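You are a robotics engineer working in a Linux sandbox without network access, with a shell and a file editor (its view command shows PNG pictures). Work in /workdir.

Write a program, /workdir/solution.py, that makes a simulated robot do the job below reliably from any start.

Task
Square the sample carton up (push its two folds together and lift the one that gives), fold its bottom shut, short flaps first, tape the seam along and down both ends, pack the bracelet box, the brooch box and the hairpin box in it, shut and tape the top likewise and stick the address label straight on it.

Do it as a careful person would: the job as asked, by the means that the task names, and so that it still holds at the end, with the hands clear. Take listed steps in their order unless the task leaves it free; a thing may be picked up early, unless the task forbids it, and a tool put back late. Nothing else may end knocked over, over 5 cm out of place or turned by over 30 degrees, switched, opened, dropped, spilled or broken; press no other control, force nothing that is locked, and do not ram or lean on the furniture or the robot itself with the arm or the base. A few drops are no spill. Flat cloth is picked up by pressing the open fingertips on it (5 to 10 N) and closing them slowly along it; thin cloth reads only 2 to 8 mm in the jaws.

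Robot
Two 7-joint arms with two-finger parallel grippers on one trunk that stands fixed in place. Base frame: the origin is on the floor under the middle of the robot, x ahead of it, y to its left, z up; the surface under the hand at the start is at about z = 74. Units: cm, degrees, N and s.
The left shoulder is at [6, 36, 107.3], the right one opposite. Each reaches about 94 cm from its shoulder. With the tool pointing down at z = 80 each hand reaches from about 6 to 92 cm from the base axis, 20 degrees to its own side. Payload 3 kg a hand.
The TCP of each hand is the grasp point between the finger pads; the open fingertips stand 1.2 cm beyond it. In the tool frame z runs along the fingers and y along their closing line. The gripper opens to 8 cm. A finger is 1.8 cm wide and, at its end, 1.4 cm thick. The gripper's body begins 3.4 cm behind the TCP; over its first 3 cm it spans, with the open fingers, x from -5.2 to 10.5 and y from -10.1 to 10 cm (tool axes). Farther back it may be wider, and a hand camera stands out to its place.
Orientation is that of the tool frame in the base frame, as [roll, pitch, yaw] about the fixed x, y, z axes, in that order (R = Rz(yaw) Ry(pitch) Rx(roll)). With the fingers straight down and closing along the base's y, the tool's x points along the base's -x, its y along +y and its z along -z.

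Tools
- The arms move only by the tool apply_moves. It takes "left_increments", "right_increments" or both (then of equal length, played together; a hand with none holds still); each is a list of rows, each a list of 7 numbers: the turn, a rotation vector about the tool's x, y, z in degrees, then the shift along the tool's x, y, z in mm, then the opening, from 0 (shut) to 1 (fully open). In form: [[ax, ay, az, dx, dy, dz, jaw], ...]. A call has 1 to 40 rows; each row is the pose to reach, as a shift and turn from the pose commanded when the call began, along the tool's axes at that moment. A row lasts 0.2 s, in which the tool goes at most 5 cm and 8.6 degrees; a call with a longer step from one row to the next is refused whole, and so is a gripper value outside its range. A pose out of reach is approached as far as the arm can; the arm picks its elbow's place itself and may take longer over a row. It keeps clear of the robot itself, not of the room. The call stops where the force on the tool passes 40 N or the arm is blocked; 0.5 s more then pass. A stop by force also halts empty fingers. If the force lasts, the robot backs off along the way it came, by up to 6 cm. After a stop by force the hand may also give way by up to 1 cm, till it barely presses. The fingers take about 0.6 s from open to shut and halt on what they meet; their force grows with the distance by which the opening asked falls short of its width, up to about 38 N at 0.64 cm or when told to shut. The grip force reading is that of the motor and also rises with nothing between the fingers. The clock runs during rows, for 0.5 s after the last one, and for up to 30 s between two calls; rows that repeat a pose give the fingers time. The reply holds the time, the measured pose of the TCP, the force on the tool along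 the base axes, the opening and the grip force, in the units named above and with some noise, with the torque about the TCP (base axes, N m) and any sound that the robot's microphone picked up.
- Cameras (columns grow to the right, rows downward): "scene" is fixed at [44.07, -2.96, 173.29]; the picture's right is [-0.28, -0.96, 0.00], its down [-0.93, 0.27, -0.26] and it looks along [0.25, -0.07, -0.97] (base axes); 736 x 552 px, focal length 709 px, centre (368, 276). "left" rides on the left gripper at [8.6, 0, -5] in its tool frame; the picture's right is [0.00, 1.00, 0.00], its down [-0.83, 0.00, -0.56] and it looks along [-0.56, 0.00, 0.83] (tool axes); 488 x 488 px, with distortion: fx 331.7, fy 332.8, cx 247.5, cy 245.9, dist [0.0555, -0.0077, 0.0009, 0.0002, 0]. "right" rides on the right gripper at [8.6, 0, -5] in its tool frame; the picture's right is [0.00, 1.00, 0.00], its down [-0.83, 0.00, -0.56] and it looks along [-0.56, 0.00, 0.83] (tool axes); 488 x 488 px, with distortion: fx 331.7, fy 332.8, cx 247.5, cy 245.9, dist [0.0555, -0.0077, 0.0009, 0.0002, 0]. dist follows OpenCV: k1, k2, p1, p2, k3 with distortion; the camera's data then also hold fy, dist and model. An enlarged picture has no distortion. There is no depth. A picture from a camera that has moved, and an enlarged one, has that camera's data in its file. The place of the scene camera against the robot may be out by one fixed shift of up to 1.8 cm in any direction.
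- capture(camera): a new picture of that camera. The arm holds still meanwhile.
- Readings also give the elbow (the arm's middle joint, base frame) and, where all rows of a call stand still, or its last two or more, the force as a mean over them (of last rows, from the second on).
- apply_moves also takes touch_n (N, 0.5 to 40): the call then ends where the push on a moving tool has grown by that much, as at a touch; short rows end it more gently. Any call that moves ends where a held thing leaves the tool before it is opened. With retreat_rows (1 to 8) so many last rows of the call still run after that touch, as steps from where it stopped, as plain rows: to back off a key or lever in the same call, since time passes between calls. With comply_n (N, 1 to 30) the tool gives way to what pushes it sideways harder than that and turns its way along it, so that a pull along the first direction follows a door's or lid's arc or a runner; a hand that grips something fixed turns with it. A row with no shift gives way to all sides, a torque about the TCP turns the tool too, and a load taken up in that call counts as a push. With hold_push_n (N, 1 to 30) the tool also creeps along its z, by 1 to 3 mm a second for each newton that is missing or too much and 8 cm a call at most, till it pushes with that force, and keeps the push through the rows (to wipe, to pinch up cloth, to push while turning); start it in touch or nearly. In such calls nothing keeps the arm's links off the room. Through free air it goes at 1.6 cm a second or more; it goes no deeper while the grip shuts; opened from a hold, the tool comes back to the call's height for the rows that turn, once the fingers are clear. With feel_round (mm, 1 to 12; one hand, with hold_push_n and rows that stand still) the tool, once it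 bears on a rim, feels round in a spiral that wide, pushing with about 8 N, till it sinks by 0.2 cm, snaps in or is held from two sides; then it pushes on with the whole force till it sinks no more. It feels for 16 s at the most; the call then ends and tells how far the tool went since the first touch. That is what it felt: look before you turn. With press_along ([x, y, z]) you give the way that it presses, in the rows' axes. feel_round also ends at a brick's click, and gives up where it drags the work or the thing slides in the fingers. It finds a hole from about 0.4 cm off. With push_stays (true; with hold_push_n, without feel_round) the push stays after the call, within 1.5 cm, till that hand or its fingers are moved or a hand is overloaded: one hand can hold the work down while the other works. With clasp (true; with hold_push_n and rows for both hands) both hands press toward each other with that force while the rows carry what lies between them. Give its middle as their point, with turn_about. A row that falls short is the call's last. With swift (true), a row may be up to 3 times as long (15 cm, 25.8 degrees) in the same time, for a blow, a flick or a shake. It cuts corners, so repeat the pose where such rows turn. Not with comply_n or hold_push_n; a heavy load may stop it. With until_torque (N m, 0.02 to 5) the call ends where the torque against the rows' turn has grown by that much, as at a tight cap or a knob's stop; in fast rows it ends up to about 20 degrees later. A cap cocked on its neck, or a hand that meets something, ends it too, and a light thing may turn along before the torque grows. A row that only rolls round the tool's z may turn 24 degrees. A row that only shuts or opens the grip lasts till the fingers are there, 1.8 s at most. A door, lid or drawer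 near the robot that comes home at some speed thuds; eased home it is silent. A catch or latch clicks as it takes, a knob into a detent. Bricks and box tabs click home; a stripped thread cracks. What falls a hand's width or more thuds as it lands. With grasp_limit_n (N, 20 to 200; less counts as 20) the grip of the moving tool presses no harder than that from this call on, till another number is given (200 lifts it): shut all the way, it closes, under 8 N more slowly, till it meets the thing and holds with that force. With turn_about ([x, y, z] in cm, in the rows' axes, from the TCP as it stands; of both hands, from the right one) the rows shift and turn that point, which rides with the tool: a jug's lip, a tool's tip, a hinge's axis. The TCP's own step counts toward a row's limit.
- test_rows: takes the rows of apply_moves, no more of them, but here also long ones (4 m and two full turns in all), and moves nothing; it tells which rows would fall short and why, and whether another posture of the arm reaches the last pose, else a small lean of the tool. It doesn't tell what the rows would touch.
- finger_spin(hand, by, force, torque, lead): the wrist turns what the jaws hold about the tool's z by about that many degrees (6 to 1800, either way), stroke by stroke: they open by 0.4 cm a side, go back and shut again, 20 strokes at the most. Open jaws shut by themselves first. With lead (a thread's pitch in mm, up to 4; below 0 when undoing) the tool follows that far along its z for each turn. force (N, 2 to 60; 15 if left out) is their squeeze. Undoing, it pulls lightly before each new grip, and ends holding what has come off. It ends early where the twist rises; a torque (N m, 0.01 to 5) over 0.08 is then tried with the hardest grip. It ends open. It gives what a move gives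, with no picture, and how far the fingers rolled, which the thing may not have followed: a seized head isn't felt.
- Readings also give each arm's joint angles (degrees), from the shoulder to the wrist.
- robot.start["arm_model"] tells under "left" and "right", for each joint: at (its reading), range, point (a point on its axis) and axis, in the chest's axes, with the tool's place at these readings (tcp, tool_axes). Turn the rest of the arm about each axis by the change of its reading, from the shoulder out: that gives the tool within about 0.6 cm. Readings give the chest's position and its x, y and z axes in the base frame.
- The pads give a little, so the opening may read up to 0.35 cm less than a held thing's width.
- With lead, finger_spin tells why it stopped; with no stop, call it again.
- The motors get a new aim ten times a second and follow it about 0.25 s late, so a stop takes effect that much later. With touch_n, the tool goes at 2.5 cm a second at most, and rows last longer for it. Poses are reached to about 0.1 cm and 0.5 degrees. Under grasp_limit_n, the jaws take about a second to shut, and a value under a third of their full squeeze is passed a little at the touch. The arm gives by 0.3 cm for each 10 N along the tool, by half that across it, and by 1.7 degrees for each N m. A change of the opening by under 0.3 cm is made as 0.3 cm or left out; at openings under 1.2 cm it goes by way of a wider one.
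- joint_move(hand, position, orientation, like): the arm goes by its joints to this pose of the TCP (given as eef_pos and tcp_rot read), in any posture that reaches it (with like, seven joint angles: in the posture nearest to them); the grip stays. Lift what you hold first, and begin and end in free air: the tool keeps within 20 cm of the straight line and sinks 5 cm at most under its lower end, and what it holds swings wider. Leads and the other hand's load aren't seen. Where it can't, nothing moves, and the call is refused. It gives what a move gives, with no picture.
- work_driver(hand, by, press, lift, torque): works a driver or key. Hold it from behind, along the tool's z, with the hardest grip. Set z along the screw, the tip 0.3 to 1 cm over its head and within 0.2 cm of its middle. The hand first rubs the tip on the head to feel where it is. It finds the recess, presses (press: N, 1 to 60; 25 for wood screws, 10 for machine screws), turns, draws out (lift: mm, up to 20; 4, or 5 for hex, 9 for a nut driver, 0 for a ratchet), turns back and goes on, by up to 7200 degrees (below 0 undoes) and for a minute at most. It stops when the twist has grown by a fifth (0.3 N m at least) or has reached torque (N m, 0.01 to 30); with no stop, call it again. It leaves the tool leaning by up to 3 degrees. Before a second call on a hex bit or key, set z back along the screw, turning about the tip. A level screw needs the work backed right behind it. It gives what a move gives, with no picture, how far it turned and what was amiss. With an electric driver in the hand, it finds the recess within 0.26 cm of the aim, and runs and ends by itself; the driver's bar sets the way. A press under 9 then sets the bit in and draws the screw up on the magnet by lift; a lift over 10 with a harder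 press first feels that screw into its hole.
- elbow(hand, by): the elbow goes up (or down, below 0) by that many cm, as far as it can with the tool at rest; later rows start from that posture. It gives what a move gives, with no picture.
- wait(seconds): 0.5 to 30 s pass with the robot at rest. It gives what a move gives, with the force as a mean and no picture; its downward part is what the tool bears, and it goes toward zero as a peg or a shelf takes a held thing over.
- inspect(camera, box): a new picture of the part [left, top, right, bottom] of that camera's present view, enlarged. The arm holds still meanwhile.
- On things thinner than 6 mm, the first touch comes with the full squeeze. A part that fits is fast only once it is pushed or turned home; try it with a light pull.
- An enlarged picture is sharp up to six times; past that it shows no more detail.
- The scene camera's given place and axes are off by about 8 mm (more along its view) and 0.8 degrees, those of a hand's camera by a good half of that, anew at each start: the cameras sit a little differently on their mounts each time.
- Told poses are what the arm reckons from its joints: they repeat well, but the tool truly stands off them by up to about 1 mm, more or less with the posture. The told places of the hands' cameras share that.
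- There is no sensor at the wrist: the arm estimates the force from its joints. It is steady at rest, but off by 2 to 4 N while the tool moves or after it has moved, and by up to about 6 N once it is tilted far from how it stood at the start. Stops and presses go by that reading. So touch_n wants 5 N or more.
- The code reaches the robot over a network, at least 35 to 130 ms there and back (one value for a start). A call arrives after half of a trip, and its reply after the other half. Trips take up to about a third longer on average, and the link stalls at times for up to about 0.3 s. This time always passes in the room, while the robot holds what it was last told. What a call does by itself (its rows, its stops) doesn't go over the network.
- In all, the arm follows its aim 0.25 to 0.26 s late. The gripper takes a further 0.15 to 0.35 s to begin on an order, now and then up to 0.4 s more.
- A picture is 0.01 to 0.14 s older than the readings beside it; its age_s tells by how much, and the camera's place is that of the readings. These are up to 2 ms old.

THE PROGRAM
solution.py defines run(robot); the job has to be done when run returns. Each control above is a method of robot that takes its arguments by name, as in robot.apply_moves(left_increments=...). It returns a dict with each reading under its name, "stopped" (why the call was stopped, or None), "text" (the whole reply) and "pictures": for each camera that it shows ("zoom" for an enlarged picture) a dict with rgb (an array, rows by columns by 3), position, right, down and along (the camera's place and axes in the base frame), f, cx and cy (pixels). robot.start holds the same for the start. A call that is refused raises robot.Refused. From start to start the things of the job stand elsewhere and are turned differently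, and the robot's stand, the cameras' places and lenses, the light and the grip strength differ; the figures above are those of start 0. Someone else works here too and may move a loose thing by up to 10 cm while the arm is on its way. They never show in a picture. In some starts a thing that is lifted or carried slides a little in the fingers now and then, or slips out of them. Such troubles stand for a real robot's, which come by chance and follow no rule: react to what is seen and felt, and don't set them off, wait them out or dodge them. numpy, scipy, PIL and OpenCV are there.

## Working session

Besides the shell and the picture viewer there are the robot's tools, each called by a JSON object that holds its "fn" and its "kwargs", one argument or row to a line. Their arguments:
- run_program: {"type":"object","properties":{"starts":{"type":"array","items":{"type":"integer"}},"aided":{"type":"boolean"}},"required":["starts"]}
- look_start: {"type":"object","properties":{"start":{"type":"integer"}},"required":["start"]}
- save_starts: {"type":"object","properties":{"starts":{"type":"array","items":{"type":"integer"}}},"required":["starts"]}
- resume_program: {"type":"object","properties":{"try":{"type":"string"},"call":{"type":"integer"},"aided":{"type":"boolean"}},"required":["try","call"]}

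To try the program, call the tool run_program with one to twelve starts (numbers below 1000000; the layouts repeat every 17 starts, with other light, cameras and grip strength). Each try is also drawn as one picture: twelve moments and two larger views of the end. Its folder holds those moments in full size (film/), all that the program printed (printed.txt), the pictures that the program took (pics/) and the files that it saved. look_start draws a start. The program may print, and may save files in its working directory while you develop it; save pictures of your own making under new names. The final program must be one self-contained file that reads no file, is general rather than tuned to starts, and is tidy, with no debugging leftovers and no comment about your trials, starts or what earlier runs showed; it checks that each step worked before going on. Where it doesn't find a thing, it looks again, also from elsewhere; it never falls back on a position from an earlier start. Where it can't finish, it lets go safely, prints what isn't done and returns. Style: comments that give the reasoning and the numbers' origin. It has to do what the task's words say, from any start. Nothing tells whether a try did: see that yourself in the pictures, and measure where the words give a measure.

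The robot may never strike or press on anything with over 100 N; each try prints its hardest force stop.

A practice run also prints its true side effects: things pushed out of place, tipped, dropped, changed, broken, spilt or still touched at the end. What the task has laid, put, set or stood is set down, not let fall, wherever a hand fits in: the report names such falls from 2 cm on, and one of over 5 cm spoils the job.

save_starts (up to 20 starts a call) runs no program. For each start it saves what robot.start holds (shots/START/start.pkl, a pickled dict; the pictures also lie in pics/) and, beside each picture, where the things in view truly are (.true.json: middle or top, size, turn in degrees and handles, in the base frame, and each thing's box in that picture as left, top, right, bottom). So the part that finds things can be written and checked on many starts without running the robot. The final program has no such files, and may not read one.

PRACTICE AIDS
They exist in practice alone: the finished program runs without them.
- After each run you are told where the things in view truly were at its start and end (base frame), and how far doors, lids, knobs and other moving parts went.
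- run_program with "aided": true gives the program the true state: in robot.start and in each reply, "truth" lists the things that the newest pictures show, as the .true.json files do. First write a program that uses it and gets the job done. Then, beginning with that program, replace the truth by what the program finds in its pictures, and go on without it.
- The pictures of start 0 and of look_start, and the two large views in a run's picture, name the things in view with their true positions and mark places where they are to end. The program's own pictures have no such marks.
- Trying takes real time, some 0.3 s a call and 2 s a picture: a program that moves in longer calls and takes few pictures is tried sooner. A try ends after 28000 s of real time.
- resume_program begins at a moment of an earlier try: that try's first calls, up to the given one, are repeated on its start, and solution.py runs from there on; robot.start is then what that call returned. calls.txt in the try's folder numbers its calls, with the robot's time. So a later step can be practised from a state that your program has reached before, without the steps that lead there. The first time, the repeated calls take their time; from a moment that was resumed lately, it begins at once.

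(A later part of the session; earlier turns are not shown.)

```bash
cd /workdir && cat src/c_eyes.py | tail -n +181 && cat dev.py
```

```text
    def __init__(self, arms):
        self.arms = arms
        self.cameras = {hand: Camera() for hand in HANDS}
        self.table_edges = None

    def look(self, *hands):
        return [View(self.arms.call('capture', camera=hand)['pictures'][hand], hand, self.arms.pose(hand), self.cameras[hand])
                for hand in hands]

    # ------------------------------------------------------------ calibration

    def grain_matches(self, views, reach):
        """Pairs of pixels in two views that show the same spot of the table's grain."""
        plan, half = Plan(TABLE, 0.15), 16
        far = half + round(reach / plan.step)
        laid = []
        for view in views:
            grey, seen = plan.lay(view, view.shades[..., 0].copy(), 60)
            grain = cv2.GaussianBlur(grey, (0, 0), 0.8) - cv2.GaussianBlur(grey, (0, 0), 5)
            laid.append((view, grain, cv2.erode(seen.astype(np.uint8), np.ones((2 * half + 5,) * 2))))
        matches = []
        for (one, grain, seen), (two, other, also) in itertools.combinations(laid, 2):
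            pairs = []
            for i, j in np.argwhere((seen & also)[far:-far:24, far:-far:24]) * 24 + far:
                likeness = cv2.matchTemplate(other[i - far:i + far + 1, j - far:j + far + 1],
                                             grain[i - half:i + half + 1, j - half:j + half + 1], cv2.TM_CCOEFF_NORMED)
                _, best, _, (col, row) = cv2.minMaxLoc(likeness)
                if best > 0.7 and 0 < min(row, col) and max(row, col) < len(likeness) - 1:
                    peak = [at + (c - a) / (2 * (2 * b - a - c) + 1e-9) for at, (a, b, c) in (
                        (row, likeness[row - 1:row + 2, col]), (col, likeness[row, col - 1:col + 2]))]
                    pairs.append((plan.points[i, j], plan.points[i, j] + vec(*peak, far - half) * plan.step
                                  - (far - half) * plan.step))
            if pairs:
                here, there = np.swapaxes(pairs, 0, 1)
                matches.append((one, one.project(here), two, two.project(there)))
        return matches

    def calibrate(self, views):
        """Correct each camera's mount until all views put the table's grain in the same places."""
        def misfit(errors):
            for hand, error in zip(HANDS, errors.reshape(2, 6)):
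                self.cameras[hand].mount = Pose(error[:3], Rotation.from_rotvec(error[3:], degrees=True).as_matrix())
            gaps = [(one.on_plane(here, TABLE) - two.on_plane(there, TABLE))[:, :2] for one, here, two, there in matches]
            return np.concatenate(gaps + [0.05 * errors.reshape(6, 2)]).ravel()
        errors = np.zeros(12)
        # Half a centimetre and half a degree on two mounts add up to 2.5 cm on the table at the most.
        for reach, scale in ((2.7, 0.3), (0.8, 0.06)):
            matches = self.grain_matches(views, reach)
            fit = least_squares(misfit, errors, loss='cauchy', f_scale=scale)
            errors = fit.x
            gaps = np.linalg.norm(misfit(errors).reshape(-1, 2), axis=1)
        if (gaps < 0.2).sum() < 60:
            raise Snag('the cameras could not be calibrated on the table')
        # Most of what lies before the robot is bare table.
        plan = Plan(TABLE, 1, (42, -65), (78, 18))
        for hand, camera in self.cameras.items():
            laid = [plan.lay(view, view.shades) for view in views if view.hand == hand]
            camera.wood = np.median(np.vstack([shades[seen] for shades, seen in laid]), axis=0)[1:]

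    # ------------------------------------------------------------ finding things

    @staticmethod
    def shares(views, colour, z):
        """A plan at height z and, on it, the share of the views that show this colour."""
        plan = Plan(z, 0.5, (20, -100), (108, 55))
        shown, seen = np.swapaxes([plan.lay(view, view.shows(colour), 90) for view in views], 0, 1)
        return plan, (shown * seen).sum(axis=0) / np.maximum(seen.sum(axis=0), min(2, len(views)))

    def find_table(self, views):
        plan, wood = self.shares(views, 'wood', TABLE)
        parts, _ = ndimage.label(ndimage.binary_opening(ndimage.gaussian_filter(wood, 1) > 0.6, iterations=4))
        top = parts == np.bincount(parts[parts > 0]).argmax()
        self.table_edges = ConvexHull(plan.points[top][:, :2]).equations

    def margin(self, points):
        """How far each point is from the nearest edge of the table; below 0 beyond it."""
        return -(points[..., :2] @ self.table_edges[:, :2].T + self.table_edges[:, 2]).max(axis=-1)

    def accept(self, what, found, edges, colour=-1.0):
        if found.edges < edges or found.colour < colour:
            raise Snag(f'{what} is not to be seen')
        return found.values

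    def locate(self, what, views, shape, z, guess=None, mark=0 * X, period=360, least=(0.28, 0.4)):
        """The pose of a shape that lies level at height z. The search starts from patches of its colour.

        `mark` is the middle of the largest such patch in the shape's axes. Where a thing really lies, it has
        about 1.5 times the `least` shares of edges and colour; elsewhere the edges come to 0.1.
        """
        plan, share = self.shares(views, shape.colour, z + shape.spots[0, 2])
        density = ndimage.gaussian_filter(share, 5) - ndimage.gaussian_filter(share, 16)    # no wide areas
        density *= self.margin(plan.points) > -6        # things hide parts of the table
        starts = []
        if guess:
            starts.append((*guess.place(mark)[:2], guess.heading))
            density *= np.linalg.norm(plan.points[..., :2] - starts[0][:2], axis=2) < 18
        for _ in range(1 if guess else 4):
            seed = plan.points.reshape(-1, 3)[density.argmax()]
            density *= np.linalg.norm(plan.points - seed, axis=2) > 12
            starts += [(*seed[:2], heading) for heading in range(0, period, 30)]

        def pose_of(values):
            return lying_at((*values[:2], z), values[2]) @ lying_at(-level(mark), 0)
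        pose = pose_of(self.accept(what, fit(views, lambda values: shape.at(pose_of(values)), starts, (4, 4, 18)), *least))
        return lying_at(pose.p, guess.heading + wrap(pose.heading - guess.heading, period)) if guess else pose

    def box(self, name, views, guess=None, floor=TABLE):
        return self.locate(f'the {name} box', views, box_shape(name), floor + BOXES[name][2] / 2, guess, period=180)

    def gun(self, views, guess=None):
        return self.locate('the tape gun', views, GUN, TABLE + GUN_MIDDLE, guess, ROLL, least=(0.4, 0.4))

    def label(self, views, guess=None):
        return self.locate('the label', views, FED_LABEL, TABLE + FEEDER[2], guess, least=(0.35, 0.3))

    def stuck_label(self, views, guess):
        return self.locate('the label on the carton', views, BARE_LABEL, guess.p[2], guess, period=180)

    def lying_carton(self, views, skew):
        k = Carton(0 * X, 0, skew=skew)
        pose = self.locate('the carton', views, k.shape().at(lying_at(-TABLE * Z, 0)), TABLE, mark=7.5 * X, least=(0.2, 0.05))
        return replace(k, c=level(pose.p), heading=pose.heading)

    def carton(self, views, guess, loose=()):
        """Measure the carton's place, and then each loose angle together with the place."""
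        k = guess
        for name in (None, *loose):
            def carton_of(values):
                moved = replace(k, c=vec(*values[:2], 0), heading=values[2])
                return moved if not name else replace(moved, skew=values[3]) if name == 'skew' else moved.folded(**{name: values[3]})
            place = (*k.c[:2], k.heading)
            if name:
                angle, slack = (k.skew, 2) if name == 'skew' else (k.flaps[name], 0.3)
                starts = [(*place, max(2, angle + off) if name == 'skew' else angle + off) for off in (-30, -15, 0, 15, 30)]
                found = fit(views, lambda values: carton_of(values).shape(), starts, (slack, slack, 2 * slack, 9))
            else:
                found = fit(views, lambda values: carton_of(values).shape(), [place], (11, 11, 15))
            k = carton_of(found.values)
        # Many of the carton's edges are flat joints that hardly show: a true fit comes to 0.25 to 0.45.
        self.accept('the carton', found, 0.17)
        return k

    @staticmethod
    def support(views, shape):
        """The share of a shape's edges that the views bear out."""
        overlay = Overlay(views, lambda values: shape, np.zeros(1), 0.08)
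        return overlay.scores(np.zeros((1, 1)))[0, 0] / overlay.length

    @staticmethod
    def tape_gaps(views, k):
        """Where tape is lacking, judged in each hand's view of its own half of the carton.

        Tape is less blue than the card beside it by 0.3 in the shade and by 1.1 on the top.
        """
        gaps = []
        for view in views:
            out = -k.inward(view.hand)
            top = k.c + (k.rim + CARD / 2) * Z
            for part, line in (('on the seam', [top + s * out for s in (1, 5, 9)]),
                               (f'on the {view.hand} end', [top + 11.36 * out - z * Z for z in (1.5, 2.5, 3.5)])):
                middle, beside = (np.median(view.read(view.shades, view.project(
                    np.array(line)[:, None] + across[:, None] * direction(k.heading + k.skew)))[..., 2], axis=1)
                    for across in (np.linspace(-1.5, 1.5, 9), np.r_[-6:-3.5:5j, 3.5:6:5j]))
                if (middle - beside).max() > -0.17:
                    gaps.append(part)
        return gaps

    def held_gun(self, views):
        """The hand's pose in the axes of the gun that it holds. The jaws leave it free only in their plane."""
        return Pose(vec(3.47, 0, 0.05), tool(X, 27, X))
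"""dev driver: logging, comparison with truth, dumps, resume"""
import sys, pickle, os, traceback, time, builtins
sys.path.insert(0,'/workdir')
src=''.join(open(f'/workdir/src/{f}').read() for f in sorted(os.listdir('/workdir/src')) if f.endswith('.py'))
if not os.path.exists('/workdir/prog.py') or open('/workdir/prog.py').read()!=src: open('/workdir/prog.py','w').write(src)
import prog as P
from prog import *
np.set_printoptions(precision=2, suppress=True, linewidth=150)
class D: live=False; n=0; truth={}; seen={}; step=''; last=None
def log(*a):
    if D.live:
        with open('log.txt','a') as f: builtins.print(*a, file=f)
def fmt(v,n=1): return '['+' '.join(f'{x:.{n}f}' for x in v)+']'
WATCH=('blue tape gun','label feeder','bracelet box','brooch box','hairpin box','sample carton')
def note(rep):
    for t in rep.get('truth') or []:
        k=t['name'].replace('sample carton ',''); old=D.truth.get(k)
        if k in WATCH and old and np.linalg.norm(np.subtract(t['centre'],old['centre']))>1.5: log(f"#  moved {k} {fmt(old['centre'])} y{old['yaw']:.0f} (#{D.seen[k]}) -> {fmt(t['centre'])} y{t['yaw']:.0f} t{t['tilt']}")
        D.truth[k]=t; D.seen[k]=D.n
_call=P.Arms.call
def call(self,control,**kw):
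    D.n+=1
    try: rep=_call(self,control,**kw)
    except self.robot.Refused as e: log(f'#{D.n} REFUSED {control}',e); D.n-=1; raise
    if control in ('apply_moves','joint_move','wait'):
        hs=[h for h in HANDS if h+'_increments' in kw or kw.get('hand')==h] or HANDS
        o=''
        for h in hs:
            o+=f" {h[0].upper()}{fmt(self.pose(h).p)} F{fmt(self.force(h),0)} w{self.width(h):.1f}"+(f"/{rep[h+'_grip_force']:.0f}" if rep[h+'_grip_force']>3 else '')
            q=np.array(rep[h+'_joint angles']); lo=np.array([-164,-99,-164,6,-164,-33,-209]); hi=np.array([164,99,164,174,164,179,119])
            if control=='joint_move' or np.minimum(q-lo,hi-q).min()<8: o+=' q'+fmt(q,0)
        extra=[l[:170] for l in rep['text'].split('\n') if not l.startswith(('left_','right_','clock','chest','left joints','right joints','stop','truth'))]
        log(f"#{D.n} {control[0]}{o}",(rep['stopped'] or '')[8:110],*extra)
    note(rep)
    return rep
P.Arms.call=call
def fresh(k): return D.seen.get(k,-9)>=D.n-3
def tpose(t,off=0): return lying_at(t['centre'],t['yaw']+off)
def true_box(name,guess=None): return tpose(D.truth[name+' box'],90)
def true_gun():
    p=tpose(D.truth['blue tape gun'])@lying_at((-9.3,-1.7,0),0); p.p[2]=TABLE+GUN_MIDDLE; return p
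def true_held(tl):
    t=D.truth['blue tape gun']; h,c=tl.inverse().place([t['handles'][0],t['centre']]); u=unit((c-h)*(1,0,1)); v=-Y
    return Pose((h+c-9.3*u)/2*(1,0,1),np.column_stack([u,v,np.cross(u,v)])).inverse()
def true_label(): return tpose(D.truth['address label'],90)
def true_carton(g):
    t=D.truth['sample carton']; a=direction(t['yaw']); n=np.cross(Z,a)
    sk=[(D.seen[k],v(D.truth[k]['now'])) for k,v in (('left wall',lambda x:x),('right wall',lambda x:x),('back wall',lambda x:180-x)) if k in D.truth]
    sk=max(sk)[1] if sk else 2
    c=level(t['centre'])
    if g.stage=='lying': return replace(g,c=c+7.5*cosd(sk)*a,heading=t['yaw'],skew=sk)
    w='bottom' if g.stage=='bottom up' else 'top'
    names=dict(left='left',right='right',near='front',far='back') if w=='bottom' else dict(left='left',right='right',near='back',far='front')
    fl={s:(D.truth[f'{k} {w} flap']['now'] if fresh(f'{k} {w} flap') else g.flaps[s]) for s,k in names.items()}
    if w=='bottom': c=c+7.5*direction(t['yaw']+sk)+0.18*n
    else: sk=180-sk; c=c-7.5*direction(t['yaw']+sk)-0.18*n
    return replace(g,c=c,heading=t['yaw'],skew=sk,flaps=fl)
def show(k): return f"{k.stage[:3]} {fmt(k.c[:2])} h{k.heading:.1f} sk{k.skew:.0f} "+' '.join(f'{s[0]}{v:.0f}' for s,v in k.flaps.items() if k.stage!='lying')
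def dump(kind,views,**kw):
    if not D.live: return
    ps=[]
    for v in views:
        d=dict(v.data); d['png']=cv2.imencode('.png',d.pop('rgb'))[1]; d.pop('truth',None); ps.append(d)
    os.makedirs('looks',exist_ok=True)
    pickle.dump(dict(kind=kind,step=D.step,pictures=ps,truth={k:v for k,v in D.truth.items() if fresh(k)},**kw),open(f'looks/{D.n:04d}_{kind}.pkl','wb'))
_vi=P.View.__init__
def vi(self,picture,hand,tl,cam): _vi(self,picture,hand,tl,cam); self.data={**picture,'hand':hand,'tool':(tl.p,tl.R,tl.gap)}
P.View.__init__=vi
_acc=P.Eyes.accept
def acc(self,what,found,*a): D.last=found; return _acc(self,what,found,*a)
P.Eyes.accept=acc
def tell(what,p,truth,key,period=360,more=''):
    o=f'e{D.last.edges:.2f} c{D.last.colour:.2f}'; bad=False
    try:
        t=truth(); t=lying_at(t.c,t.heading) if isinstance(t,Carton) else t
        d=(t.R.T@(p.p-t.p))[:2]; a=wrap(p.heading-t.heading,period); bad=fresh(key) and (np.abs(d).max()>0.6 or abs(a)>2.5)
        o=f"err{fmt(d)} {a:.1f} "+o+('' if fresh(key) else ' stale')+(f" tilt{D.truth[key]['tilt']}" if D.truth[key]['tilt'] not in(0,90,180) else '')
    except KeyError: pass
    log('!!' if bad else '  ',what,o,more)
def guarded(f):
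    def g(self,*a,**k):
        try: return f(self,*a,**k)
        except Snag as e: log('!! unseen',e,f'e{D.last.edges:.2f} c{D.last.colour:.2f} #{D.n}' if D.last else ''); raise
    return g
def T(f):
    try: return f()
    except KeyError: return None
class Eyes2(P.Eyes):
    def calibrate(self,views):
        dump('survey',views); pickle.dump(D.truth,open('looks/survey_truth.pk','wb')); super().calibrate(views); pickle.dump(self.cameras,open('cameras.pk','wb'))
    @guarded
    def gun(self,views,guess=None):
        dump('gun' if guess else 'stock',views,guess=guess,true=T(true_gun)); r=super().gun(views,guess); tell(f'gun {fmt(r.p[:2])} {r.heading:.0f}',r,true_gun,'blue tape gun'); return r
    @guarded
    def label(self,views,guess=None):
        if guess: dump('label',views,guess=guess,true=T(true_label))
        r=super().label(views,guess); tell(f'label {fmt(r.p[:2])} {r.heading:.0f}',r,true_label,'address label'); return r
    @guarded
    def box(self,name,views,guess=None,*a):
        if guess: dump('box',views,guess=guess,true=T(lambda:true_box(name)),name=name)
        r=super().box(name,views,guess,*a); tell(f'{name} {fmt(r.p[:2])} {r.heading:.0f}',r,lambda:true_box(name),name+' box',180); return r
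    @guarded
    def lying_carton(self,views,skew):
        r=super().lying_carton(views,skew); tell('carton '+show(r),lying_at(r.c,r.heading),lambda:true_carton(r),'sample carton'); return r
    @guarded
    def carton(self,views,guess,loose=()):
        t=T(lambda:true_carton(guess)); dump('carton',views,guess=guess,true=t,loose=loose); r=super().carton(views,guess,loose)
        tell('carton '+show(r),lying_at(r.c,r.heading),lambda:true_carton(r),'sample carton',more='true '+' '.join(f"{(t.skew if n=='skew' else t.flaps[n]):.0f}" for n in loose) if t and loose else ''); return r
    def held_gun(self,views):
        t=T(lambda:true_held(views[-1].tool)); dump('heldgun',views,true=t); r=super().held_gun(views); sl=lambda g: math.degrees(math.asin(g.R[0,2]))
        if t: e=t.place(r.inverse().place(ROLLER))-ROLLER
        log('!!' if t and (abs(e[0])>.3 or abs(e[2])>.7) else '  ','heldgun',fmt(r.p,2),round(sl(r),1),*(['true',fmt(t.p,2),round(sl(t),1),'roller err',fmt(e)] if t else [])); return r
    @guarded
    def stuck_label(self,views,guess):
        dump('stuck',views,guess=guess); r=super().stuck_label(views,guess); q=guess.inverse()@r
        tell(f'stuck {fmt(q.p[:2])} {q.heading:.1f}',r,true_label,'address label',180); return r
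class Halt(Exception): pass
class Job2(P.Job):
    count=0; until=None; most=99
    def do(self,step):
        pickle.dump(dict(n=D.n,truth=D.truth,seen=D.seen,aim=self.arms.aim,job={k:v for k,v in self.__dict__.items() if k not in('arms','eyes','troubles','until','most')},eyes={k:v for k,v in self.eyes.__dict__.items() if k!='arms'}),open(f'state{self.count}.pk','wb'))
        D.step=step.__name__
        if self.until and D.step==self.until[0]:
            self.until[1]-=1
            if self.until[1]<=0: raise Halt()
        log(f'STEP {self.count} {D.step} call {D.n}'); self.count+=1
        step()
    def take_stock(self,setbacks):
        if D.resumed: D.resumed=False; return
        D.step='stock'; super().take_stock(setbacks)
    def let_go(self):
        e=sys.exc_info()[1]; tb=[f for f in traceback.extract_tb(e.__traceback__) if f.filename.endswith('prog.py')]
        log(f'!! SETBACK #{D.n}',str(e)[:140],' '.join(f'{f.name}:{f.lineno}' for f in tb[1:3]))
        self.most-=1
        if self.most<0: raise Halt()
        super().let_go()
    def check_packed(self,name,views):
        dump('packed',views,name=name,carton=self.carton); k=self.carton
        if name+' box' in D.truth:
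            t=D.truth[name+' box']; d=vec(*t['centre'])-k.c
            log('   packed',name,round(d@k.a,1),round(d@k.n,1),t['centre'][2],round(wrap(t['yaw']+90-k.heading,180)),t['tilt'])
        super().check_packed(name,views)
def drive(robot,state=None,first=0,until=None,most=3,patch=None):
    D.live=True; D.n=0; D.truth={}; D.seen={}; D.resumed=bool(state); D.last=None
    job=Job2(robot); job.eyes=Eyes2(job.arms); job.most=most
    if until: n,_,c=until.partition(':'); job.until=[n,int(c or 1)]
    if state:
        s=pickle.load(open(f'/workdir/runs/{state}/state{first}.pk','rb')); D.n=s['n']; D.truth=s['truth']; D.seen=s['seen']
        job.__dict__.update(s['job']); job.eyes.__dict__.update(s['eyes']); job.arms.aim=s['aim']; pickle.dump(job.eyes.cameras,open('cameras.pk','wb')); open('parent','w').write(state)
    note(robot.start)
    if patch: patch(job)
    try:
        job.work(); job.arms.park(*HANDS); log('DONE',D.n,job.left_undone())
    except Halt: log('HALT',D.n)
    except Exception as e: log('!! CRASH',repr(e)[:200],''.join(traceback.format_tb(e.__traceback__)[-3:]))
```

```bash
cd /workdir && head -380 src/d_job.py
```

```text
# ---------------------------------------------------------------- the job

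class Job:
    """The steps. Each looks before it touches and checks what it has done."""

    # With the seam at this heading the right hand can draw the gun along it while the left holds the flaps.
    SEAM = -60

    def __init__(self, robot):
        self.arms = Arms(robot)
        self.eyes = Eyes(self.arms)
        self.troubles = Snag, robot.Refused
        self.carton = self.gun = self.gun_home = self.label = None
        self.next_carton = None     # what the step in hand is about to make of the carton
        self.boxes = {}             # those on the table
        self.packed = []
        self.creased, self.taped = set(), set()     # the carton's stages in which that has been done
        self.labelled = False
        self.put_down = None        # how to be rid of what a hand holds
        self.flat_place = self.work_place = None

    # ------------------------------------------------------------ looking round

    def look_round(self, setbacks):
        """Three views from each hand; after each setback from somewhat different places."""
        arms, views = self.arms, []
        shift, turn = ((0, 0), (4, 25), (-4, -20))[setbacks % 3]
        arms.rise(110, *HANDS)
        for x, y, z, yaw, lean in ((50, 32, 114, 0, 16), (60, 42, 110, 90, 0), (66, 26, 108, 155, 0)):
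            # Mirrored about y = -15, the middle of the things' usual spread.
            arms.hop({hand: Pose(vec(x + shift, -15 + side * y, z), tool(X, lean, -direction(-side * (yaw + turn))), OPEN)
                      for hand, side in (('right', -1), ('left', 1))}, z)
            views += self.eyes.look(*HANDS)
        return views

    def take_stock(self, setbacks):
        """Find all the things afresh."""
        eyes, views = self.eyes, self.look_round(setbacks)
        if eyes.table_edges is None:
            eyes.calibrate(views)
            eyes.find_table(views)
        self.gun = eyes.gun(views)
        self.gun_home = self.gun_home or self.gun
        self.label = eyes.label(views)
        self.find_carton(views)
        self.boxes = {name: eyes.box(name, views) for name in BOXES if name not in self.packed}
        # The flat carton and the right hand beside it need 25.5 cm from the gun; farther right than
        # y = -26 the left hand would not reach. The standing carton keeps 8 cm to the left of that.
        y = max(self.gun.place(GUN.strokes()[0])[:, 1].max() + 25.5, -26)
        self.flat_place, self.work_place = vec(57, y, 0), vec(55, np.clip(y + 8, -15, -10), 0)

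    def find_carton(self, views):
        """Of the states that the carton may be in, take the one that fits best."""
        eyes, found = self.eyes, []
        searches = [functools.partial(eyes.carton, views, k, k.loose) for k in (self.carton, self.next_carton) if k]
        if not self.taped:
            searches += [functools.partial(eyes.lying_carton, views, skew) for skew in (2, 20)[:1 + len(searches)]]
        for search in searches:
            with contextlib.suppress(Snag):
                found.append(search())
        if not found:
            raise Snag('the carton is not to be seen')
        self.carton, self.next_carton = max(found, key=lambda k: eyes.support(views, k.shape())), None

    def view_carton(self, *loose, hands=HANDS, apart=13):
        """Look at the carton from beyond its ends and measure its place and the angles named as loose."""
        k = self.carton
        z = max(104, k.height + 16)
        goals = {'right': Pose(k.c + apart * k.a + z * Z, upright(k.a), OPEN),
                 'left': Pose(k.c - apart * k.a + z * Z, upright(-k.a), OPEN)}
        self.arms.hop({hand: goal for hand, goal in goals.items() if hand in hands}, z)
        views = self.eyes.look(*hands)
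        self.carton, self.next_carton = self.eyes.carton(views, k, loose), None
        return views

    # ------------------------------------------------------------ gift boxes

    def feeder_block(self):
        """The feeder with the label's overhang."""
        return (self.label @ Pose(vec(1.3, 0, -FEEDER[2] / 2), np.eye(3)), FEEDER + 2.6 * X)

    def open_carton_block(self, c, heading):
        """The upright carton with its long flaps spread."""
        return (lying_at(c + (TABLE + 8.7) * Z, heading), vec(LONG + 1, WIDE + 2 * FLAP + 1, 17.4))

    def work_blocks(self):
        """The room near the table that the carton, the hands and the gun will sweep."""
        blocks = [patch(self.work_place, self.SEAM, 24, 32), patch(self.work_place, self.SEAM, 50, 8)]
        if self.carton.stage == 'lying':
            blocks += [patch(pose.p, pose.heading, 37, 24.6) for pose in self.drag_way()]
            blocks += [patch(self.flat_place, -90, 48, 24.6), patch(self.flat_place, -90, 61, 4)]    # hands, camera
        return blocks

    @staticmethod
    def box_outline(name, box):
        return box.place(spots(0 * X, *BOXES[name][:2], 5))

    def obstacles(self, name):
        """What stands in the way of a hand that takes this box."""
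        blocks = [self.feeder_block()] + [(box, BOXES[other]) for other, box in self.boxes.items() if other != name]
        if self.carton.stage == 'upright':
            blocks.append(self.open_carton_block(self.carton.c, self.carton.heading))
        return blocks

    @staticmethod
    def box_grip(name, end, inset, lean, depth):
        """A hand's pose in the box's axes: `inset` from one end, leaning toward the other, tips `depth` below the lid."""
        length, width, height = BOXES[name]
        return Pose(vec(end * (inset - length / 2), 0, height / 2 + TIP - depth), tool(end * X, lean, end * X),
                    min(OPEN, width + 2.4))

    def room_for(self, hand, pose, blocks):
        arms = self.arms
        return min(clearance(arms.outline(hand, pose), blocks), arms.spare_reach(hand, pose),
                   1 + arms.spare_roll(hand, pose) / 15)

    def packing_grips(self, name):
        """The hand's body is wider than the carton, so the TCP stays 6 cm over its floor.

        The two boxes that go on the floor are held by one end and hang aslant, so that their other end
        reaches down to it. The bracelet box goes on top of them and is held level.
        """
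        inset, lean, depth = (4.0, 0, 1.9) if name == 'bracelet' else (1.3, 20, 1.2)
        return [self.box_grip(name, end, inset, lean, depth) for end in (1, -1)]

    def parking_grips(self, name):
        return [self.box_grip(name, end, BOXES[name][0] / 2 + off, lean, 1.9)
                for lean, off in ((0, 0), (15, 0), (0, -2), (0, 2), (25, 0)) for end in (1, -1)]

    def spot_quality(self, name, box, work):
        """Room left, in cm, for a box that waits here until it is packed."""
        outline = self.box_outline(name, box)
        others = self.obstacles(name)
        room = min(clearance(outline, work), self.eyes.margin(outline).min() - 1, clearance(outline, others) - 2)
        if room > -3:
            others.append(self.open_carton_block(self.work_place, self.SEAM))
            room = min(room, max(self.room_for('left', box @ grip, others) for grip in self.packing_grips(name)))
        return room

    def boxes_in_the_way(self):
        work = self.work_blocks()
        return [name for name, box in self.boxes.items() if self.spot_quality(name, box, work) < 0.5]

    def clear_workplace(self):
        """Move the gift boxes out of the room that the work on the carton needs."""
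        work = self.work_blocks()
        for name in sorted(self.boxes_in_the_way(), key=lambda name: -self.boxes[name].p[1]):
            z = TABLE + BOXES[name][2] / 2
            places = [lying_at((x, y, z), heading) for x in range(40, 82, 2) for y in range(0, 44, 2)
                      for heading in (90, 45, 0, -45)]
            # Up to 2 cm of room count; beyond that, spots far out on the left leave most for the next box.
            self.carry_box(name, max(places, key=lambda s: min(self.spot_quality(name, s, work), 2) + 0.02 * s.p[1]))

    def slide(self, hand, way, z):
        """Press the fingertips on something whose top is at about height z and draw it along the table."""
        arms = self.arms
        arms.go(hand, [way[0] + 5 * Z, way[0] + 0.8 * Z])
        if not arms.go(hand, way[0].at_height(z + TIP - 0.8), step=0.12, touch_n=6):
            raise Snag('there is nothing under the fingertips')
        arms.shift(hand, -0.25 * Z)      # 8 N, at the arm's 0.3 cm per 10 N
        arms.go(hand, [pose.at_height(arms.aim[hand].p[2]) for pose in way[1:]], step=1, turn=2)
        arms.shift(hand, 5 * Z)

    def free_box(self, name, choose):
        """Slide a box by its lid away from what leaves the hand no room to grasp it."""
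        box, blocks, top = self.boxes[name], self.obstacles(name), TABLE + BOXES[name][2]
        near = blocks + [(pose + 1 * Z, size) for pose, size in self.carton.shape().blocks]

        def merit(shift):
            outlines = np.vstack([self.box_outline(name, box + t * shift) for t in (0.5, 1)])
            return min(choose(box + shift)[0], 1.5, 2 + 3 * clearance(outlines, near), self.eyes.margin(outlines).min())
        shift = max((d * direction(heading) for d in (4, 7, 10) for heading in range(0, 360, 30)), key=merit)
        hand, pose = max(((hand, Pose(level(box.p) + (top + TIP) * Z, tool(direction(yaw), lean, direction(yaw)), 0.6))
                          for hand in HANDS for lean in (0, 15) for yaw in range(0, 360, 20)),
                         key=lambda option: min(2, *(self.room_for(option[0], option[1] + d, blocks) for d in (0, shift))))
        self.arms.hop({hand: pose + 8 * Z}, max(102, self.carton.height + 14))
        self.slide(hand, [pose, pose + shift], top)
        self.boxes[name] = box + shift

    def take_box(self, name, choose):
        """Look at a box from above, grasp it as `choose` says (room to spare, hand, grip) and lift it a little."""
        arms = self.arms
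        for attempt in range(5):
            if choose(self.boxes[name])[0] < 0.4 and attempt < 2:
                self.free_box(name, choose)
            _, hand, grip = choose(self.boxes[name])
            pose = self.boxes[name] @ grip
            high = max(102, self.carton.height + 14)
            if np.linalg.norm(level(arms.aim[hand].p - pose.p)) > 12 or angle_between(arms.aim[hand].R, pose.R) > 30:
                if np.linalg.norm(level(arms.aim[OTHER[hand]].p - pose.p)) < 30:
                    arms.park(OTHER[hand])
                arms.hop({hand: pose.at_height(high)}, high)
            arms.go(hand, pose + 11 * Z, settle=2)
            was, self.boxes[name] = self.boxes[name], self.eyes.box(name, self.eyes.look(hand), self.boxes[name])
            if np.linalg.norm(self.boxes[name].p - was.p) > 1 or angle_between(self.boxes[name].R, was.R) > 10:
                continue
            pose = self.boxes[name] @ grip
            arms.go(hand, pose + 3.5 * Z)
            if not arms.go(hand, pose, step=0.4, touch_n=8):
                arms.grip(hand, 0, grasp_limit_n=20)
                if abs(arms.width(hand) - BOXES[name][1]) < 0.6:
                    self.put_down = functools.partial(self.set_box, hand, self.boxes[name] @ grip)
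                    arms.shift(hand, 5 * Z, step=1)
                    return hand, grip
                arms.grip(hand, grip.gap)
            arms.shift(hand, 11 * Z)
        raise Snag(f'could not grasp the {name} box')

    def set_box(self, hand, pose):
        arms = self.arms
        arms.hop({hand: pose.opened(0) + 3 * Z}, max(97, self.carton.height + 14))
        arms.go(hand, pose.opened(0) + (-0.3 * Z), step=0.25, touch_n=6)
        self.put_down = None
        arms.grip(hand, pose.gap)
        arms.go(hand, pose + 11 * Z, settle=2)

    def carry_box(self, name, spot):
        blocks = self.obstacles(name)
        places = [spot, spot @ lying_at((0, 0, 0), 180)]

        def room_at(hand, grip, box):
            return min(self.room_for(hand, box @ grip, blocks), 1.5)

        def choose(box):
            options = [(min(room_at(hand, grip, box), max(room_at(hand, grip, s) for s in places)), hand, grip)
                       for hand in HANDS for grip in self.parking_grips(name)]
            return max(options, key=lambda option: option[0])
        hand, grip = self.take_box(name, choose)
        spot = max(places, key=lambda s: room_at(hand, grip, s) - 1e-3 * angle_between(s.R, self.boxes[name].R))
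        self.set_box(hand, spot @ grip)
        self.boxes[name] = self.eyes.box(name, self.eyes.look(hand), spot)
        self.arms.park(hand)

    def pack(self):
        """Brooch and hairpin box go side by side on the floor, the bracelet box across them.

        So all stay about 1 cm clear of the short flaps, which swing down past level when they are creased.
        """
        arms = self.arms
        # The TCP's place along a and n, its height, and the camera's heading from a.
        places = {'brooch': (1.9, -2.0, 80.8, 194), 'hairpin': (-2.9, 2.4, 80.8, 10), 'bracelet': (0, 1.25, 81.0, -90)}
        name = next(name for name in places if name not in self.packed)
        along, across, z, turn = places[name]

        def choose(box):
            return max(((self.room_for('left', box @ grip, self.obstacles(name)), 'left', grip)
                        for grip in self.packing_grips(name)), key=lambda option: option[0])

        def goal():
            k = self.carton
            return Pose(k.c + along * k.a + across * k.n + z * Z, upright(direction(k.heading + turn)))
        self.view_carton(hands=['right'], apart=24)
        self.take_box(name, choose)
        arms.hop({'left': goal().at_height(101)}, 104)
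        self.carton = self.eyes.carton(self.eyes.look(*HANDS), self.carton)
        arms.go('left', [goal().at_height(101), goal() + 4 * Z], step=2)
        if arms.go('left', goal(), step=0.4, touch_n=8) and arms.pose('left').p[2] > z + 1.5:
            raise Snag(f'the {name} box does not go into the carton')
        self.put_down = None
        arms.grip('left', BOXES[name][1] + 0.5)
        arms.go('left', goal().at_height(100), settle=2)
        self.check_packed(name, self.eyes.look('left'))

    def check_packed(self, name, views):
        k = self.carton
        plan, share = self.eyes.shares(views, name, TABLE + 5)
        inside = (np.abs((plan.points - k.c) @ np.column_stack([k.a, k.n])) < (LONG / 2, WIDE / 2)).all(axis=2)
        # A lid has 40 square cm; a third of that must show.
        if share[inside].sum() * plan.step ** 2 / (1 if len(views) == 1 else 1) < 13:
            raise Snag(f'the {name} box is not in the carton')
        self.packed.append(name)
        self.boxes.pop(name, None)

    # ------------------------------------------------------------ setting the carton up

    def drag_way(self):
        """Poses of the flat carton on a way to its place that passes gun and feeder.

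        The leaflet stands somewhere beyond x = 80, so no corner swings out farther than that or than it lies now.
        """
        k = self.carton
        start, change = vec(*k.c[:2], k.heading), vec(*(self.flat_place - k.c)[:2], wrap(-90 - k.heading))
        things = np.vstack([self.gun.place(GUN.strokes()[0]), self.label.place(FED_LABEL.strokes()[0])])
        corners = spots(0 * X, 37, 24.6, 2)

        def way(via):
            shares = np.vstack([np.linspace((0, 0, 0), via, 5), np.linspace(via, (1, 1, 1), 5)[1:]])
            return [lying_at((x, y, 0), heading) for x, y, heading in start + shares * change]

        def merit(via):
            poses = way(via)
            reach = [pose.place(corners)[:, 0].max() for pose in poses]
            room = min(clearance(things, [patch(pose.p, pose.heading, 37, 24.6) for pose in poses]),
                       max(reach[0] + 1, 80) - max(reach), 1.5)
            return room - 0.1 * np.linalg.norm(np.subtract(via, 0.5))
        return way(max(itertools.product((0, 0.5, 1, 1.2), (0, 0.5, 1), (0, 0.5, 1)), key=merit))

    def drag_flat(self):
        """Slide the flat carton, under two fingertips, to where both hands reach its folds."""
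        arms = self.arms
        arms.park('left')
        for attempt in range(7):
            k = self.carton
            arms.hop({'right': Pose(k.c - 6 * X + 104 * Z, upright(-X), OPEN)}, 104)
            k = self.carton = self.eyes.carton(self.eyes.look('right'), k)
            if self.lies_in_place(1.5, 4) or self.boxes_in_the_way():
                return
            # The wrist takes 70 degrees in one go, half of them to either side.
            way = [pose for pose in self.drag_way() if abs(wrap(pose.heading - k.heading)) < 71]
            turn = wrap(way[-1].heading - k.heading)
            touch = Pose(3 * X + (k.height + TIP) * Z, upright(-direction(-turn / 2 - k.heading)))
            self.slide('right', [pose @ touch for pose in way], TABLE + 1.2)
            self.carton = replace(k, c=way[-1].p, heading=way[-1].heading)
        raise Snag('the flat carton does not follow the fingers')

    def lies_in_place(self, distance, angle):
        return np.linalg.norm(self.carton.c - self.flat_place) < distance and abs(wrap(self.carton.heading + 90)) < angle

    def open_tube(self):
        """Push the two folds together and lift the right one, which gives, until the creases have taken a set."""
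        arms = self.arms
        self.view_carton()
        if not self.lies_in_place(2.5, 7):
            return
        k = self.carton
        h, R = k.a, upright(-k.a)
        # The left fingertips reach down to the table; the right ones meet only the upper layer's edge.
        def beside(distance, up=0):
            return {'right': Pose(k.c + distance * h + (76 + up) * Z, R, 4.8),
                    'left': Pose(k.c - distance * h + (75.25 + up) * Z, R, 4.8)}
        arms.hop(beside(21.3, 4), 100)
        arms.move(beside(21.3), step=1)
        if not arms.move(beside(18), step=0.3, touch_n=8):
            raise Snag('the folds are not between the hands')
        fold = level(arms.pose('left').p + arms.pose('right').p) / 2 - 18.5 * h + TABLE * Z

        # A TCP is 0.8 cm from the fold that it touches; 0.8 cm further in, the hands push with 20 N.
        def right(angle, squeeze, up):
            corner = fold + 22 * h + CARD * Z + 15 * (cosd(angle) * h + sind(angle) * Z)
            return Pose(corner + (0.8 - squeeze + CARD * sind(angle)) * h + up * Z, R)

        def left(angle, squeeze, lean):
            back = CARD * sind(angle) + 0.8 * cosd(lean) + 0.9 * sind(lean) - squeeze
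            return Pose(fold - back * h + (0.05 + TIP * cosd(lean) + 0.6 * sind(lean)) * Z, tool(h, lean, -h))
        # The wall's angle, the squeeze, the left hand's lean away from the rising wall, the right TCP over its fold.
        arc = ((2, .8, 0, 1.12), (6, .8, 0, 1.12), (14, .8, 0, 1.1), (22, .4, 0, 1.0), (35, .25, 5, .7),
               (45, .25, 12, .5), (55, .25, 20, .3), (68, .25, 21, .3))
        for part, step in ((arc[:1], 0.3), (arc[1:], 0.6)):
            arms.move({'right': [right(angle, squeeze, up) for angle, squeeze, _, up in part],
                       'left': [left(angle, squeeze, lean) for angle, squeeze, lean, _ in part]},
                      step=step, turn=2, settle=2)
        arms.go('right', [right(angle, -0.3, 1) for angle in (55, 45, 35, 25)] + [right(20, -2, 1)], step=0.7)
        arms.move({'left': arms.aim['left'] + (10 * Z - 2 * h), 'right': arms.aim['right'] + 10 * Z})
        self.carton = replace(k, c=level(fold) + 18 * h, skew=20)
        self.view_carton('skew')
        if self.carton.skew < 10:
            raise Snag('the carton has not opened')

    def stand_tube(self):
        """Take the upper bottom flap by its edge; the tube then hangs bottom up and is stood on its top flaps."""
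        arms, k = self.arms, self.carton
        e = k.n
        # 1 cm right of the tube's middle, so that it hangs level.
        edge = k.c + 1 * k.a - (WALL / 2 + FLAP) * e + (k.height + 0.8) * Z

        def at(inward, z, lean, gap):
            return Pose(level(edge) + inward * e + z * Z, tool(e, lean, -k.a), gap)
        arms.park('right', high=104)
        arms.hop({'left': at(-2, edge[2], 45, OPEN)}, 100)
        arms.go('left', at(3.3, edge[2], 45, OPEN), step=1)
        arms.go('left', [at(3.3, 84, 55, 4), at(3.0, 87, 60, 1.6)], step=1, turn=3)
        arms.grip('left', 0)
        if not 0.05 < arms.width('left') < 0.8:
            raise Snag('the flap is not between the fingers')
        a, n, skew = direction(self.SEAM), direction(self.SEAM + 90), 28
        goal = Pose(self.work_place + WIDE / 2 * n - 6 * a, upright(-a))
        standing = Carton(self.work_place + WIDE / 2 * (n - direction(self.SEAM + skew)), self.SEAM, 'bottom up', skew)
        self.next_carton, self.put_down = standing, functools.partial(self.lower, 'left')
```

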